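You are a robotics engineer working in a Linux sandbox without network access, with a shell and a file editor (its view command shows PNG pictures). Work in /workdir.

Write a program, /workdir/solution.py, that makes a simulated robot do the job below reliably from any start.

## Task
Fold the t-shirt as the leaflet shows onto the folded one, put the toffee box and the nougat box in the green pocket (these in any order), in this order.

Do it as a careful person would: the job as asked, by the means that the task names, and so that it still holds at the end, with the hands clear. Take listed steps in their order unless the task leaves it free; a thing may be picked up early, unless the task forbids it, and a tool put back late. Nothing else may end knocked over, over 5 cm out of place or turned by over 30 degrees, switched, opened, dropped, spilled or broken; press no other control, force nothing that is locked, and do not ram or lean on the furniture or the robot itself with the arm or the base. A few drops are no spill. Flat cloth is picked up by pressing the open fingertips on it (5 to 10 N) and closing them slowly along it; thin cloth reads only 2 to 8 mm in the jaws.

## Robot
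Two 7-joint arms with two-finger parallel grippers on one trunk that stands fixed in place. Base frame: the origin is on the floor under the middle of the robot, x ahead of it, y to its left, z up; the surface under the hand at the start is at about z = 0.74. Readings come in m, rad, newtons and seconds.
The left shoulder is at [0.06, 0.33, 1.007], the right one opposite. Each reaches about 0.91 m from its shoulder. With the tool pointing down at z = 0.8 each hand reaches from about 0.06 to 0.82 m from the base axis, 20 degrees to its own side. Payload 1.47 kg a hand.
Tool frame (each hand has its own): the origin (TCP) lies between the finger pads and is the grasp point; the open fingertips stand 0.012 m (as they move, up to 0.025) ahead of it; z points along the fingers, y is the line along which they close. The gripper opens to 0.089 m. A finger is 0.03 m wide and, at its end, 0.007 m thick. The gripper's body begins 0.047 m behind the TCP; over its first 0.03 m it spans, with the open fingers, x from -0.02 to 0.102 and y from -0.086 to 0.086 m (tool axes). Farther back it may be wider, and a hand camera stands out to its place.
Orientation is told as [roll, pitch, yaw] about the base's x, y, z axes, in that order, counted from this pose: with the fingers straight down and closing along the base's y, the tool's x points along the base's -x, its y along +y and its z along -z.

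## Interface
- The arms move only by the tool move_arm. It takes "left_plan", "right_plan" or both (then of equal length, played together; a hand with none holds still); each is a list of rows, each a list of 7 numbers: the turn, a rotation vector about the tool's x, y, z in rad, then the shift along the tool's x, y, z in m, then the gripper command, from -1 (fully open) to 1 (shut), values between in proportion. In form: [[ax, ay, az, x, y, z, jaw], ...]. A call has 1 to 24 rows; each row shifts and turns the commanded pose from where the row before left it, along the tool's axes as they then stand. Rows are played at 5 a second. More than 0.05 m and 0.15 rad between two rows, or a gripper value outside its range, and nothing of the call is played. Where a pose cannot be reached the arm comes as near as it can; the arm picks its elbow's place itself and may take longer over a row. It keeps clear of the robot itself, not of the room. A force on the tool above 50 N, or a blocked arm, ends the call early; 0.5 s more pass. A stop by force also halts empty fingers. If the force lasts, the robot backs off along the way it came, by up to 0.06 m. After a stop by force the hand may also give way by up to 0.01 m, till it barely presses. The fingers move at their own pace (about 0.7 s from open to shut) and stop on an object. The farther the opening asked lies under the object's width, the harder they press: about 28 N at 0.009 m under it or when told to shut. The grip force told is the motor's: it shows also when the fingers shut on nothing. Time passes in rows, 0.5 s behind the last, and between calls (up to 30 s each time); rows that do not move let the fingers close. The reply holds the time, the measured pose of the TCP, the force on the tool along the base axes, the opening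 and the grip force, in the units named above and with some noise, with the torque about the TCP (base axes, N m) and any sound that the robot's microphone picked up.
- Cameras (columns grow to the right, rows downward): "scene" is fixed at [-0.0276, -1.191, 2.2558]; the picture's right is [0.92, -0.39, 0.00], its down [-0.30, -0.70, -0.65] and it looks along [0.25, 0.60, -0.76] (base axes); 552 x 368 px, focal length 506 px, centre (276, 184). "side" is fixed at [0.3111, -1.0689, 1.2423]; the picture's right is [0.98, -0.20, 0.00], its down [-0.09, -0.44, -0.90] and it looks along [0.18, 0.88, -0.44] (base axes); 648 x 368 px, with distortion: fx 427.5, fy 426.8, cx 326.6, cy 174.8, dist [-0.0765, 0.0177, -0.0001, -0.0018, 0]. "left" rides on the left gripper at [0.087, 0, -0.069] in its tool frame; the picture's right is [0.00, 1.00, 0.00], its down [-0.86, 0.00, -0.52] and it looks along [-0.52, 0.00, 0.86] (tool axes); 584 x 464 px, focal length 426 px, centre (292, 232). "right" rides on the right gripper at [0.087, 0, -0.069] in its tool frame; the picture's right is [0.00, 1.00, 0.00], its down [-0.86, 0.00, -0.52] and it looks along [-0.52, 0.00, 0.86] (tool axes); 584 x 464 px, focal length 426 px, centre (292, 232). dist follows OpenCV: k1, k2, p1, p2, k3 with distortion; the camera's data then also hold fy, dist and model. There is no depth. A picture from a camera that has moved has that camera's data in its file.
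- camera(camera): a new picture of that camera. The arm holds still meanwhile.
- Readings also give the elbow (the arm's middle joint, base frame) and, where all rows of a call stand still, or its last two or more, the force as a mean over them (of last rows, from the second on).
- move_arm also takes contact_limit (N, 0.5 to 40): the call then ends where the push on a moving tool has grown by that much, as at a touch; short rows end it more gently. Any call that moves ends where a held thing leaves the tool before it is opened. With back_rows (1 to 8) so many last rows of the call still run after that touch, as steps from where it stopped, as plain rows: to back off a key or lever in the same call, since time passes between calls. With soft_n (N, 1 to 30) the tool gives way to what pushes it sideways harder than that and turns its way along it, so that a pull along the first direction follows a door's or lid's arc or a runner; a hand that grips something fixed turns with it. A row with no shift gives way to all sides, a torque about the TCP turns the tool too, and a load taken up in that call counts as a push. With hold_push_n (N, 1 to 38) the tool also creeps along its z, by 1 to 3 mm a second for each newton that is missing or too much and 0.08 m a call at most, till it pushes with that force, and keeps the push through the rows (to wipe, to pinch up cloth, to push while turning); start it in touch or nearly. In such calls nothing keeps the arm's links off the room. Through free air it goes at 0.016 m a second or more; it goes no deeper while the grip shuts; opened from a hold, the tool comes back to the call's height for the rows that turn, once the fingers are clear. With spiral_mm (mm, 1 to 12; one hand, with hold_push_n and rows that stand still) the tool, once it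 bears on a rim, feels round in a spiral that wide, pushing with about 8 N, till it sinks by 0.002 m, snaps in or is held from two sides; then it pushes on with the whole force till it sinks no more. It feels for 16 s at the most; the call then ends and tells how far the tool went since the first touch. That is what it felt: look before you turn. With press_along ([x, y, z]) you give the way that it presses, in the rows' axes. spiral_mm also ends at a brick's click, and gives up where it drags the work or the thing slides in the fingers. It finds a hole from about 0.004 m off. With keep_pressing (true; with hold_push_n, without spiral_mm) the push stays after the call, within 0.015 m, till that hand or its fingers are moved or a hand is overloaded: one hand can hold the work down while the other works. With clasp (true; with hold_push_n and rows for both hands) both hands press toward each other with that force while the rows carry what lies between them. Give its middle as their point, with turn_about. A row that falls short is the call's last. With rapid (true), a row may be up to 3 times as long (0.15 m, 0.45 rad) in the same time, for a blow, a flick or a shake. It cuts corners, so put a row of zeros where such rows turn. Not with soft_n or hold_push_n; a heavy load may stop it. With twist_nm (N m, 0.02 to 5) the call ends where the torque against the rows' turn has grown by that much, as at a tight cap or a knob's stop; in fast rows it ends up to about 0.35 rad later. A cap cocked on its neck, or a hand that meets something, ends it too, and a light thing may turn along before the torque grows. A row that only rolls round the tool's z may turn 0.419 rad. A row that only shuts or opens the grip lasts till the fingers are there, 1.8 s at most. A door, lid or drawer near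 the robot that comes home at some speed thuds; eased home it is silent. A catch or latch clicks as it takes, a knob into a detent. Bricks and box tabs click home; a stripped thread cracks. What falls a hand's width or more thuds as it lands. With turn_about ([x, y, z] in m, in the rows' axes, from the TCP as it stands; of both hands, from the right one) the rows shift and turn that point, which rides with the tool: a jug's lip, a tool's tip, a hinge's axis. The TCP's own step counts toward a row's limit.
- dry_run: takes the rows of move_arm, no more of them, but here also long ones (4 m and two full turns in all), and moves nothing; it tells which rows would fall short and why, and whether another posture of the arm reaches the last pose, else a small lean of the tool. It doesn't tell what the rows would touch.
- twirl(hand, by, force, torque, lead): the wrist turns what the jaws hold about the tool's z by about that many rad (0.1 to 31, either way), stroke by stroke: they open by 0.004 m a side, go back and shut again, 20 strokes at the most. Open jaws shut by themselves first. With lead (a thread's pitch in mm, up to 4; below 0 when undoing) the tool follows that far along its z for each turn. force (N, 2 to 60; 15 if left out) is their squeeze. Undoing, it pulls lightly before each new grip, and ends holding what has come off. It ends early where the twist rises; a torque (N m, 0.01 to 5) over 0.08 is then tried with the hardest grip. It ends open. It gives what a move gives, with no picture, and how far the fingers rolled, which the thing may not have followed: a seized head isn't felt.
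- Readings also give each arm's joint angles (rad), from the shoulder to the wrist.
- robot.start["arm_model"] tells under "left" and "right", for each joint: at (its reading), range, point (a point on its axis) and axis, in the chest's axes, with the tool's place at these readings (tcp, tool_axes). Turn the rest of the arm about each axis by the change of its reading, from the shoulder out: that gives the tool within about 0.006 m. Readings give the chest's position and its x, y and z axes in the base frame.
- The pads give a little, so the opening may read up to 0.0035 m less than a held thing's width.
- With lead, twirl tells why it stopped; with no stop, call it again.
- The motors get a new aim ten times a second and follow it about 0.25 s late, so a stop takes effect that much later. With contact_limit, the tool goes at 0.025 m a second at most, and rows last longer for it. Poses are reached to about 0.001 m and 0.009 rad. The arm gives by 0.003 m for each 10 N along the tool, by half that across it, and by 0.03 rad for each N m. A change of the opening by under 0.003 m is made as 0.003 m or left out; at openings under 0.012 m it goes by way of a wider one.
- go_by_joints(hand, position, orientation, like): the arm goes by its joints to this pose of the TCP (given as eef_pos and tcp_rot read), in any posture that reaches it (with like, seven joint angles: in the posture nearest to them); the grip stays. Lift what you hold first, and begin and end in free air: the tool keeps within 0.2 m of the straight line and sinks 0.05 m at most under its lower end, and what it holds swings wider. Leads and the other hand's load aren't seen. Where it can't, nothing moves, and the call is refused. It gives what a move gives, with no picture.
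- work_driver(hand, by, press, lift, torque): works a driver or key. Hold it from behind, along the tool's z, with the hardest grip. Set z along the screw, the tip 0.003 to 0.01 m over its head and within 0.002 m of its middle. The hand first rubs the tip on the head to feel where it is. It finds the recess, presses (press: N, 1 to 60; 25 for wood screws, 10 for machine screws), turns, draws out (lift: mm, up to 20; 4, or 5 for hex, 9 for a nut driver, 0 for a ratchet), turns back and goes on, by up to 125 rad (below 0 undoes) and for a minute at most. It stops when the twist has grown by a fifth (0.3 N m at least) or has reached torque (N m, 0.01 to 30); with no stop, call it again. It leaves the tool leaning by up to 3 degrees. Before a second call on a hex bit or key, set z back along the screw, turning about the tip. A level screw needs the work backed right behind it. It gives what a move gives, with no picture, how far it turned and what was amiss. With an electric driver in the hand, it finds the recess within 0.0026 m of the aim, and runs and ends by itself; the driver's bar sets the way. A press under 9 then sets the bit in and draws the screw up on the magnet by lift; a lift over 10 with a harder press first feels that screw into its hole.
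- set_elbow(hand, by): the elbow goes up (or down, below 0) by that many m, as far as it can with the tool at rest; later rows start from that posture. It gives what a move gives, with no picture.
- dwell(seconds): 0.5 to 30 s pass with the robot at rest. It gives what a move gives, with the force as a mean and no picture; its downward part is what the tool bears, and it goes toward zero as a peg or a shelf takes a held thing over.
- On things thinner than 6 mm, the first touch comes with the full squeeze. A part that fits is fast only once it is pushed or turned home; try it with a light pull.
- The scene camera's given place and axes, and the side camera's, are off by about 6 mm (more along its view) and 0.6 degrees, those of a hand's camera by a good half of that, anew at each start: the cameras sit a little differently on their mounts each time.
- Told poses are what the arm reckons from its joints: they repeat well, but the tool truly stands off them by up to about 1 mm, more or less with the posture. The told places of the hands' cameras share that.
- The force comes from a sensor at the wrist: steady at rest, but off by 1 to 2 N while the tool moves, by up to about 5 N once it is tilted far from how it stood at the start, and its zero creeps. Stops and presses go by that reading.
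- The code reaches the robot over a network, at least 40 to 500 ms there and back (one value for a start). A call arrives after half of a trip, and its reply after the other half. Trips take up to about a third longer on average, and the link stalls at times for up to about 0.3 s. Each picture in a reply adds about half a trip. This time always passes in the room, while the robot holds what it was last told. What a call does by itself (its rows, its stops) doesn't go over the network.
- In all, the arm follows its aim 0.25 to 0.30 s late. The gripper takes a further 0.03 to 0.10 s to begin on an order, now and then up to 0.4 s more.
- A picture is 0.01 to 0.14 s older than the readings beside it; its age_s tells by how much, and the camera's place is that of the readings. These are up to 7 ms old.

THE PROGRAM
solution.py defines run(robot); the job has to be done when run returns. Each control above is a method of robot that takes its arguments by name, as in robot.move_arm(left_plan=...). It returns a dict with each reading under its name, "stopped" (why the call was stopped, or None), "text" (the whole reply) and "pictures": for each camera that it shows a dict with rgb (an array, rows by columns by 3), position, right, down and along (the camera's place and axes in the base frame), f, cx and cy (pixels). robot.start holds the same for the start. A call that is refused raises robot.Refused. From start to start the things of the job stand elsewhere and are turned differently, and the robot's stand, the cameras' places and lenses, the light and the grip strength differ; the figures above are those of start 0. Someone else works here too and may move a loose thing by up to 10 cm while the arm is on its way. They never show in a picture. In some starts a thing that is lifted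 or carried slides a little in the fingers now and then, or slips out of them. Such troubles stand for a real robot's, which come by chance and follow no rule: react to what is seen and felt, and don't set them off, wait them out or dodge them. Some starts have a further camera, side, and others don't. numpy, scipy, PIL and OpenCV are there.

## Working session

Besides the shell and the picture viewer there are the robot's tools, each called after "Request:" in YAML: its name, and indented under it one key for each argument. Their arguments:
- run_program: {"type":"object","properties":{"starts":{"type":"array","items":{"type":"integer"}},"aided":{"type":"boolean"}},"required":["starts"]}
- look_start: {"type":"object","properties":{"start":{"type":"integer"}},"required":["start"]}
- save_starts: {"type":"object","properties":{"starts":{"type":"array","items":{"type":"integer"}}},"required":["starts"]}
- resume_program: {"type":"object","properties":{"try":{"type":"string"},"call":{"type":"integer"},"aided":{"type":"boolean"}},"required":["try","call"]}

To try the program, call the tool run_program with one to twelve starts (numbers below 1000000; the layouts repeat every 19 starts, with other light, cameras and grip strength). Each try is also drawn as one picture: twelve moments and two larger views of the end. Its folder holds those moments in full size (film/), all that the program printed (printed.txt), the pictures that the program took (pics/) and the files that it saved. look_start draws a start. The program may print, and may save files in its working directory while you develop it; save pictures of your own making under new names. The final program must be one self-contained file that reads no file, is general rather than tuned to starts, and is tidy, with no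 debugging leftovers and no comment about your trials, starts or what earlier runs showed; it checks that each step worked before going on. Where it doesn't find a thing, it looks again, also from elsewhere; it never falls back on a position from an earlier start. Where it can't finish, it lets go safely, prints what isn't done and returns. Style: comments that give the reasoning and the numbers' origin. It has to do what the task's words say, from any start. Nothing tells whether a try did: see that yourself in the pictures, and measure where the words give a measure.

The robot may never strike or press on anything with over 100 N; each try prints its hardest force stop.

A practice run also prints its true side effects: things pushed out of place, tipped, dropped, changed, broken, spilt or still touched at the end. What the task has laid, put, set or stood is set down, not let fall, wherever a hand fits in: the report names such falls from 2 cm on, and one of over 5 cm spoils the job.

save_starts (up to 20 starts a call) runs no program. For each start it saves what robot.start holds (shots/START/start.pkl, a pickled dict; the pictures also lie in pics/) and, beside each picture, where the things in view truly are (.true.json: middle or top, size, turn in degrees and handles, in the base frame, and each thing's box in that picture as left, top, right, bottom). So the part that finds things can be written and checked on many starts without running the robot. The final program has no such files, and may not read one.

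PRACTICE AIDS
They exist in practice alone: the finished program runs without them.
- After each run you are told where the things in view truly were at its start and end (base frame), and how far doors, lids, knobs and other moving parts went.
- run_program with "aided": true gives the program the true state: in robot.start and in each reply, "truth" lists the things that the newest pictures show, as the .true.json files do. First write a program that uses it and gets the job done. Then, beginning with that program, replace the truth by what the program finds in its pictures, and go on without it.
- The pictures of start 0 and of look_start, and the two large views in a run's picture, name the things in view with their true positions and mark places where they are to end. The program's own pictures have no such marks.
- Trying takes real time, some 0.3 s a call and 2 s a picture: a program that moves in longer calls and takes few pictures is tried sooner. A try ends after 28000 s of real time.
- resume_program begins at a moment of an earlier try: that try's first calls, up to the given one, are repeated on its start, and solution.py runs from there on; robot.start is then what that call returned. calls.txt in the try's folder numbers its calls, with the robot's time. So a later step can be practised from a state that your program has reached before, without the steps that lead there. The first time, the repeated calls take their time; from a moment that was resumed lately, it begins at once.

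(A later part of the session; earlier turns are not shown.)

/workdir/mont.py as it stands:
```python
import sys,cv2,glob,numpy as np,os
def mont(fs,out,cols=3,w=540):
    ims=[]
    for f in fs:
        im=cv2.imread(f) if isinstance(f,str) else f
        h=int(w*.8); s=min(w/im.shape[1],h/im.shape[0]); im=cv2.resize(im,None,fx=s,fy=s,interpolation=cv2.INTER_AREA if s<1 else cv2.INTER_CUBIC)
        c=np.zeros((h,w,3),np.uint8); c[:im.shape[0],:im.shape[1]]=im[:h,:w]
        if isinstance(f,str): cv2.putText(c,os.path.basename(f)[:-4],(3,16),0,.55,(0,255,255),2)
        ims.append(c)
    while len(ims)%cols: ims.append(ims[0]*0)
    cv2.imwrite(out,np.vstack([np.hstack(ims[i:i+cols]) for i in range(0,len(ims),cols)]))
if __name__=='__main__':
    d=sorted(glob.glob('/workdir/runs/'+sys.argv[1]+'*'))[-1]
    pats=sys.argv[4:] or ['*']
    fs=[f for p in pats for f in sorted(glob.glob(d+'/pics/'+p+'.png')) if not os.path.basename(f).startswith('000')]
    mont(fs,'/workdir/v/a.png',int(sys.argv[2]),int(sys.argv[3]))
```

```bash
cd /workdir; cut -c1-210 runs/009_start12/log.txt | grep -v -E "^(above|press|hover|park|look)"; tail -6 runs/009_start0/log.txt | cut -c1-220;  tail -3 runs/009_start3/log.txt | cut -c1-220; grep -E "^(shirt|half|strip|packet)" runs/009_start*/log.txt; python3 mont.py 009_start12 5 380
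```

```text
out l t 1.2 [0.401 0.25  0.999] err [ 1.  0. -1.] F [0.2, 0.0, -0.6] gap 0.0887 0.2 clear 0.401 (6,6) q [ 1.4 -0.8 -0.9  2.3 -0.6  1.5 -2.3] 
out r t 1.2 [ 0.4 -0.3  1. ] err [-0. -0. -0.] F [-0.1, 0.1, -0.4] gap 0.0887 0.0 clear 0.401 (6,6) q [ 1.4 -1.  -0.9  2.3 -0.7  1.6 -2.4] 
swing r t 5.0 [ 0.4   -0.3    1.001] err [0. 0. 0.] F [0.0, 0.0, 0.3] gap 0.0887 0.1 clear 0.399 (6,6) q [ 0.3 -0.5 -0.2  2.3 -0.1  1.3  0.2] 
swing l t 6.8 [0.42 0.25 1.  ] err [0. 0. 0.] F [-0.3, -0.1, -0.5] gap 0.0887 0.0 clear 0.402 (6,6) q [ 0.6 -0.4 -0.3  2.2 -0.1  1.3 -2.6] 
TRUTH {'name': 'red t-shirt', 'centre': [0.501, -0.08, 0.742], 'top_z': 0.748, 'own_corners': [[0.27, 0.087, 0.742], [0.27, -0.246, 0.742], [0.616, -0.332, 0.743], [0.616, 0.173, 0.743]], 'lies_open': 1.0, 'nec
TRUTH {'name': 'red t-shirt', 'centre': [0.501, -0.08, 0.742], 'top_z': 0.748, 'own_corners': [[0.27, 0.087, 0.742], [0.27, -0.246, 0.742], [0.616, -0.332, 0.743], [0.616, 0.173, 0.743]], 'lies_open': 1.0, 'nec
shirt -6.860463523430927e-15 [ 0.27  -0.073] width 0.3290000000000003 top 0.4230000000000004 span 0.25750000000000023 0.2565000000000002
close l t 25.1 [0.675 0.024 0.742] err [ 3. -1.  3.] F [-0.2, 0.3, 7.1] gap 0.0051 5.2 clear 0.063 (3,4) q [ 0.6  1.  -0.2  1.1  0.2  1.  -2.8] 
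close r t 25.1 [0.287 0.026 0.743] err [0. 1. 4.] F [0.7, -0.5, 6.1] gap 0.0048 6.3 clear 0.063 (3,4) q [ 0.6  0.2  0.4  2.4 -0.2  0.5  1.2] 
lift l t 30.2 [0.672 0.209 1.099] err [-0. -1. -4.] F [-0.7, 0.2, -0.5] gap 0.0048 4.3 clear 0.100 (3,6) q [ 0.4  0.5 -0.4  1.1  0.2  1.5 -2.7] 
lift r t 30.2 [0.286 0.139 1.102] err [-1. -1. -1.] F [0.7, 0.7, -0.9] gap 0.0048 6.5 clear 0.100 (3,6) q [ 0.7 -0.4  0.2  2.3  1.1  0.6  0.2] 
lay l t 36.0 [ 0.673 -0.177  0.753] err [ 1.  2. -1.] F [0.2, 0.3, 0.3] gap 0.0048 3.9 clear 0.150 (6,6) q [ 0.8  1.1 -0.2  1.   0.2  0.6 -2.6] 
lay r t 36.0 [ 0.286 -0.179  0.753] err [-1. -0. -1.] F [0.0, 0.7, 0.0] gap 0.0048 7.2 clear 0.150 (6,6) q [ 0.5 -0.3 -0.1  3.   1.1  0.4 -0.6] 
open l t 37.9 [ 0.673 -0.217  0.834] err [-0. -0.  0.] F [0.0, 0.2, 0.4] gap 0.0296 0.0 clear 0.149 (6,6) q [ 0.8  1.2 -0.2  0.6  0.2  0.9 -2.5] 
open r t 37.9 [ 0.287 -0.22   0.832] err [-0. -1. -2.] F [-0.1, 0.5, -0.5] gap 0.0299 0.2 clear 0.149 (6,6) q [ 0.2 -0.7 -0.1  3.   0.5  0.8 -0.3] 
TRUTH {'name': 'red t-shirt', 'centre': [0.504, -0.074, 0.744], 'top_z': 0.76, 'own_corners': [[0.273, -0.144, 0.751], [0.272, 0.057, 0.742], [0.619, 0.148, 0.744], [0.622, -0.055, 0.749]], 'lies_open': 0.81, '
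half 1.029119330495293 [ 0.277 -0.197] side 0.2600177916516854 cuff 0.35018308668567627 0.33582597872127873
close l t 62.1 [0.603 0.147 0.742] err [ 2. -1.  2.] F [0.4, -0.9, 6.3] gap 0.0027 4.1 clear 0.086 (3,4) q [ 0.6  0.6 -0.3  1.8  0.3  0.8 -2.8] 
close r t 62.1 [0.286 0.054 0.743] err [-0.  1.  3.] F [-0.3, -0.6, 6.5] gap 0.0027 4.7 clear 0.086 (3,4) q [ 0.3  0.4  0.7  2.3 -0.5  0.6  1.4] 
TRUTH {'name': 'red t-shirt', 'centre': [0.502, -0.061, 0.744], 'top_z': 0.76, 'own_corners': [[0.272, -0.131, 0.752], [0.274, 0.054, 0.742], [0.615, 0.148, 0.741], [0.619, -0.042, 0.749]], 'lies_open': 0.79, '
fold l t 66.7 [ 0.607 -0.118  0.753] err [ 0.  0. -5.] F [0.1, 0.2, 0.4] gap 0.002 3.3 clear 0.104 (6,6) q [ 0.8  1.  -0.3  1.   0.3  1.  -2.4] 
fold r t 66.7 [ 0.288 -0.034  0.756] err [-0. -0. -2.] F [-0.3, 0.2, -0.4] gap 0.0027 3.5 clear 0.104 (6,6) q [-0.   0.   1.   2.7  1.3  0.3 -0.4] 
open l t 68.7 [ 0.605 -0.157  0.833] err [-2.  1.  0.] F [0.2, 0.3, -0.1] gap 0.0299 0.0 clear 0.102 (6,6) q [ 0.8  1.3 -0.2  0.3  0.2  1.5 -2.2] 
open r t 68.7 [ 0.288 -0.074  0.836] err [-0. -0.  0.] F [-0.2, 0.5, -0.3] gap 0.0296 0.0 clear 0.102 (6,6) q [-0.1 -0.6  0.8  2.8  1.1  0.8 -0.2] 
TRUTH {'name': 'red t-shirt', 'centre': [0.501, -0.09, 0.746], 'top_z': 0.766, 'own_corners': [[0.272, -0.131, 0.752], [0.274, -0.037, 0.751], [0.594, -0.138, 0.757], [0.619, -0.041, 0.746]], 'lies_open': 0.56,
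strip -0.8550837917438661 [ 0.272 -0.08 ] widths [0.204, 0.199, 0.191, 0.188, 0.187] max 0.20766341209802977 len 0.4409508896966207 0.44227912657462726
spin l t 82.2 [0.395 0.119 0.93 ] err [ 0.  1. -0.] F [-0.3, 0.1, -0.2] gap 0.036 0.0 clear 0.276 (4,3) q [ 0.4 -0.2  0.2  2.3  0.1  1.1  0.9] 
spin r t 82.2 [ 0.39  -0.281  0.93 ] err [ 1.  1. -0.] F [-0.3, -0.1, 0.0] gap 0.0357 0.0 clear 0.276 (4,3) q [-0.8 -0.7  0.8  2.5  0.5  1.2  0.9] 
spin l t 84.5 [0.394 0.118 0.931] err [-0.  0.  1.] F [0.0, 0.2, -0.2] gap 0.036 0.0 clear 0.272 (4,3) q [ 0.2 -0.2  0.3  2.3  0.1  1.1  2. ] 
spin r t 84.5 [ 0.389 -0.281  0.929] err [ 0.  1. -1.] F [-0.3, 0.2, -0.1] gap 0.0357 0.1 clear 0.272 (4,3) q [-0.9 -0.7  0.9  2.5  0.6  1.3  1.2] 
close l t 96.7 [ 0.285 -0.025  0.747] err [ 3. -1.  2.] F [1.5, 0.1, 7.0] gap 0.0061 9.0 clear 0.066 (5,5) q [0.5 0.2 0.5 2.6 0.7 0.1 1.9] 
close r t 96.7 [ 0.281 -0.135  0.748] err [2. 2. 2.] F [0.7, 0.0, 7.5] gap 0.0048 5.7 clear 0.066 (5,5) q [-0.2 -0.3  1.   2.9  1.3  0.5  1.2] 
raise l t 100.2 [ 0.404 -0.024  0.977] err [ 0.  0. -2.] F [0.2, 0.0, -0.3] gap 0.0041 28.2 clear 0.070 (5,5) q [ 0.4 -0.1  0.3  2.1  0.3  0.9  2.1] 
raise r t 100.2 [ 0.402 -0.139  0.978] err [ 0.  1. -1.] F [-0.3, 0.4, -0.4] gap 0.0041 3.8 clear 0.070 (5,5) q [-0.4 -0.5  0.6  2.3  0.6  1.2  1.5] 
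TRUTH {'name': 'red t-shirt', 'centre': [0.51, -0.088, 0.81], 'top_z': 0.994, 'own_corners': [[0.4, -0.134, 0.976], [0.402, -0.039, 0.981], [0.569, -0.136, 0.757], [0.596, -0.041, 0.746]], 'lies_open': 0.4, 'ne
over l t 103.8 [ 0.498 -0.025  0.864] err [-0.  1.  0.] F [-0.1, -0.2, -0.4] gap 0.0041 27.6 clear 0.072 (5,5) q [0.3 0.3 0.3 2.  0.3 0.7 2. ] 
over r t 103.8 [ 0.496 -0.142  0.865] err [ 0. -1.  1.] F [-0.1, 0.6, -0.1] gap 0.0041 4.2 clear 0.072 (5,5) q [-0.5  0.1  0.8  2.3  0.4  0.8  1.6] 
TRUTH {'name': 'red t-shirt', 'centre': [0.527, -0.088, 0.766], 'top_z': 0.881, 'own_corners': [[0.494, -0.137, 0.862], [0.496, -0.04, 0.869], [0.568, -0.136, 0.757], [0.596, -0.041, 0.746]], 'lies_open': 0.33,
collar expected [ 0.598 -0.085]
down l t 106.1 [ 0.559 -0.026  0.768] err [1. 1. 2.] F [-0.1, -0.2, 0.8] gap 0.0041 27.6 clear 0.071 (5,5) q [0.3 0.6 0.2 1.8 0.2 0.6 1.9] 
down r t 106.1 [ 0.556 -0.142  0.766] err [-0.  1.  0.] F [-0.4, 0.4, 0.7] gap 0.0041 3.4 clear 0.071 (5,5) q [-0.4  0.5  0.6  2.1  0.   0.6  1.8] 
open l t 108.8 [ 0.598 -0.026  0.846] err [-1. -0. -1.] F [0.1, 0.2, -0.4] gap 0.0299 0.1 clear 0.070 (5,5) q [0.3 0.6 0.2 1.6 0.2 0.8 1.9] 
open r t 108.8 [ 0.596 -0.142  0.846] err [-0.  1. -0.] F [-0.3, -0.1, -0.5] gap 0.0299 0.1 clear 0.070 (5,5) q [-0.3  0.5  0.6  1.9  0.1  0.8  1.8] 
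TRUTH {'name': 'red t-shirt', 'centre': [0.538, -0.088, 0.752], 'top_z': 0.792, 'own_corners': [[0.574, -0.138, 0.775], [0.61, -0.042, 0.756], [0.57, -0.138, 0.755], [0.596, -0.041, 0.745]], 'lies_open': 0.33, 
TRUTH {'name': 'red t-shirt', 'centre': [0.538, -0.088, 0.752], 'top_z': 0.792, 'own_corners': [[0.574, -0.138, 0.775], [0.61, -0.042, 0.756], [0.57, -0.138, 0.755], [0.596, -0.041, 0.745]], 'lies_open': 0.33, 
packet 6.7 [ 0.412 -0.529] w 0.176 l 0.217 maxw 0.179 maxl 0.218
TRUTH {'name': 'red t-shirt', 'centre': [0.538, -0.088, 0.752], 'top_z': 0.792, 'own_corners': [[0.574, -0.138, 0.775], [0.61, -0.042, 0.756], [0.57, -0.138, 0.755], [0.596, -0.041, 0.745]], 'lies_open': 0.33, 
TRUTH {'name': 'red t-shirt', 'centre': [0.538, -0.088, 0.752], 'top_z': 0.792, 'own_corners': [[0.574, -0.138, 0.775], [0.61, -0.042, 0.756], [0.57, -0.138, 0.755], [0.596, -0.041, 0.745]], 'lies_open': 0.33, 
packet -0.0 [ 0.56  -0.084] w 0.195 l 0.259 maxw 0.209 maxl 0.261
close r t 132.2 [ 0.445 -0.082  0.744] err [  3.   1. -13.] F [0.9, -0.6, 7.3] gap 0.0041 27.8 clear 0.326 (5,4) q [-0.2  0.4  0.8  2.3 -0.6  0.6  2.6] 
lift r t 135.0 [ 0.513 -0.084  1.019] err [ 1. -0. -1.] F [-0.3, 0.0, -0.4] gap 0.0037 27.7 clear 0.331 (4,5) q [-0.4  0.2  1.   1.7 -0.2  1.4  2.2] 
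TRUTH {'name': 'red t-shirt', 'centre': [0.51, -0.08, 0.897], 'top_z': 1.034, 'own_corners': [[0.571, -0.126, 0.839], [0.564, -0.022, 0.842], [0.528, -0.04, 0.785], [0.525, -0.059, 0.814]], 'lies_open': 0.13, '
carry r t 141.3 [ 0.535 -0.44   1.018] err [ 1.  0. -2.] F [-0.5, 0.2, -0.6] gap 0.0037 28.2 clear 0.550 (0,0) q [-0.7  0.   0.5  1.8 -0.   1.3 -1.3] 
carry r t 143.0 [ 0.561 -0.512  1.021] err [ 1. -0.  0.] F [-0.4, 0.2, -0.6] gap 0.0037 27.6 clear 0.550 (0,0) q [-0.7  0.2  0.5  1.6 -0.1  1.4 -2. ] 
TRUTH {'name': 'red t-shirt', 'centre': [0.563, -0.513, 0.893], 'top_z': 1.035, 'own_corners': [[0.51, -0.493, 0.834], [0.526, -0.582, 0.838], [0.569, -0.577, 0.776], [0.517, -0.513, 0.797]], 'lies_open': 0.11,
lay r t 147.7 [ 0.318 -0.539  0.781] err [1. 1. 1.] F [0.2, 0.0, 0.4] gap 0.0037 27.8 clear 0.550 (0,0) q [ 0.1 -0.5 -1.1  3.   0.4  0.1 -3.1] 
TRUTH {'name': 'red t-shirt', 'centre': [0.438, -0.527, 0.782], 'top_z': 0.814, 'own_corners': [[0.477, -0.506, 0.768], [0.47, -0.578, 0.766], [0.575, -0.587, 0.769], [0.51, -0.506, 0.766]], 'lies_open': 0.3, '
open r t 150.3 [ 0.277 -0.545  0.86 ] err [ 0. -1.  0.] F [-0.5, 0.0, 0.3] gap 0.0452 0.0 clear 0.466 (1,1) q [-0.5 -0.8 -0.7  3.  -0.   0.6 -2.7] 
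TRUTH {'name': 'red t-shirt', 'centre': [0.439, -0.527, 0.782], 'top_z': 0.814, 'own_corners': [[0.477, -0.506, 0.767], [0.47, -0.578, 0.766], [0.576, -0.587, 0.768], [0.509, -0.506, 0.766]], 'lies_open': 0.3, 
packet 12.6 [ 0.439 -0.524] w 0.184 l 0.268 maxw 0.202 maxl 0.270
lift l t 27.7 [0.624 0.257 1.102] err [-1. -1. -3.] F [-1.1, -1.4, -0.5] gap 0.0036 27.9 clear 0.070 (2,6) q [ 0.4  0.4 -0.4  1.1  0.2  1.7 -2.7] 
lift r t 27.7 [0.238 0.188 1.104] err [ 0. -0. -1.] F [1.5, 0.5, -0.5] gap 0.0036 27.6 clear 0.070 (2,6) q [ 0.9 -0.3  0.3  2.3  1.1  0.5  0.3] 
lay l t 32.9 [ 0.625 -0.131  0.754] err [ 0.  2. -0.] F [0.0, 0.1, 0.4] gap 0.0036 28.4 clear 0.159 (6,6) q [ 0.8  1.  -0.2  1.   0.2  0.9 -2.5] 
lay r t 32.9 [ 0.238 -0.133  0.752] err [ 0.  0. -2.] F [0.3, 0.5, 0.6] gap 0.0036 28.8 clear 0.159 (6,6) q [ 0.7 -0.3  0.2  3.1  1.4  0.3 -0.5] 
open l t 34.3 [ 0.624 -0.156  0.758] err [ -0.  17. -76.] F [0.3, -0.3, 0.4] gap 0.0295 0.1 clear 0.153 (6,6) q [ 0.8  1.1 -0.2  0.9  0.2  1.  -2.5] 
open r t 34.3 [ 0.238 -0.133  0.752] err [  1.  39. -80.] F [-0.4, 0.7, -0.2] gap 0.0295 0.0 clear 0.153 (6,6) q [ 0.6 -0.3  0.2  3.1  1.4  0.3 -0.5] 
carry r t 147.6 [ 0.601 -0.38   1.026] err [-1.  0. -1.] F [0.1, 0.3, -0.8] gap 0.0048 2.3 clear 0.471 (3,1) q [-2.4 -0.4  2.1  1.5  0.3  1.4 -1.9] 
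TRUTH {'name': 'red t-shirt', 'centre': [0.6, -0.381, 0.895], 'top_z': 1.044, 'own_corners': [[0.536, -0.345, 0.846], [0.552, -0.402, 0.833], [0.62, -0.474, 0.761], [0.579, -0.405, 0.81]], 'lies_open': 0.13, 'neck': [0.5
lay r t 153.2 [ 0.382 -0.385  0.799] err [33.  1. 19.] F [0.8, 0.7, 0.4] gap 0.0048 2.3 clear 0.457 (2,2) q [-0.6 -0.4  0.7  3.   1.6  0.2 -3.1] 
runs/009_start0/log.txt:shirt 0.2984128198851033 [ 0.221 -0.027] width 0.3306882231177853 top 0.4250072563425817 span 0.2586761790038748 0.2583584749790301
runs/009_start12/log.txt:shirt -6.860463523430927e-15 [ 0.27  -0.073] width 0.3290000000000003 top 0.4230000000000004 span 0.25750000000000023 0.2565000000000002
runs/009_start12/log.txt:half 1.029119330495293 [ 0.277 -0.197] side 0.2600177916516854 cuff 0.35018308668567627 0.33582597872127873
runs/009_start12/log.txt:strip -0.8550837917438661 [ 0.272 -0.08 ] widths [0.204, 0.199, 0.191, 0.188, 0.187] max 0.20766341209802977 len 0.4409508896966207 0.44227912657462726
runs/009_start12/log.txt:packet 6.7 [ 0.412 -0.529] w 0.176 l 0.217 maxw 0.179 maxl 0.218
runs/009_start12/log.txt:packet -0.0 [ 0.56  -0.084] w 0.195 l 0.259 maxw 0.209 maxl 0.261
runs/009_start12/log.txt:packet 12.6 [ 0.439 -0.524] w 0.184 l 0.268 maxw 0.202 maxl 0.270
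runs/009_start14/log.txt:shirt -0.29841282001032243 [0.218 0.024] width 0.33262569683921017 top 0.42752545135427583 span 0.26023344954861055 0.2607855253938601
runs/009_start3/log.txt:shirt -9.025236002882346e-15 [0.266 0.075] width 0.3330000000000002 top 0.4280000000000004 span 0.25950000000000034 0.2615000000000001
runs/009_start3/log.txt:half -1.363927531602925 [ 0.268 -0.095] side 0.26618646577334965 cuff 0.34863928857929466 0.32965657316712926
runs/009_start3/log.txt:strip -2.7019798235090495 [0.263 0.022] widths [0.195, 0.193, 0.193, 0.193, 0.192] max 0.1967413473495283 len 0.4439688632260748 0.44504042565169133
runs/009_start3/log.txt:packet 1.4 [ 0.448 -0.384] w 0.179 l 0.220 maxw 0.183 maxl 0.221
runs/009_start3/log.txt:packet 1.4 [0.547 0.006] w 0.198 l 0.266 maxw 0.208 maxl 0.270
runs/009_start5/log.txt:shirt -1.0547360138328955e-15 [ 0.217 -0.084] width 0.3290000000000003 top 0.4210000000000004 span 0.25650000000000023 0.2565000000000002
```

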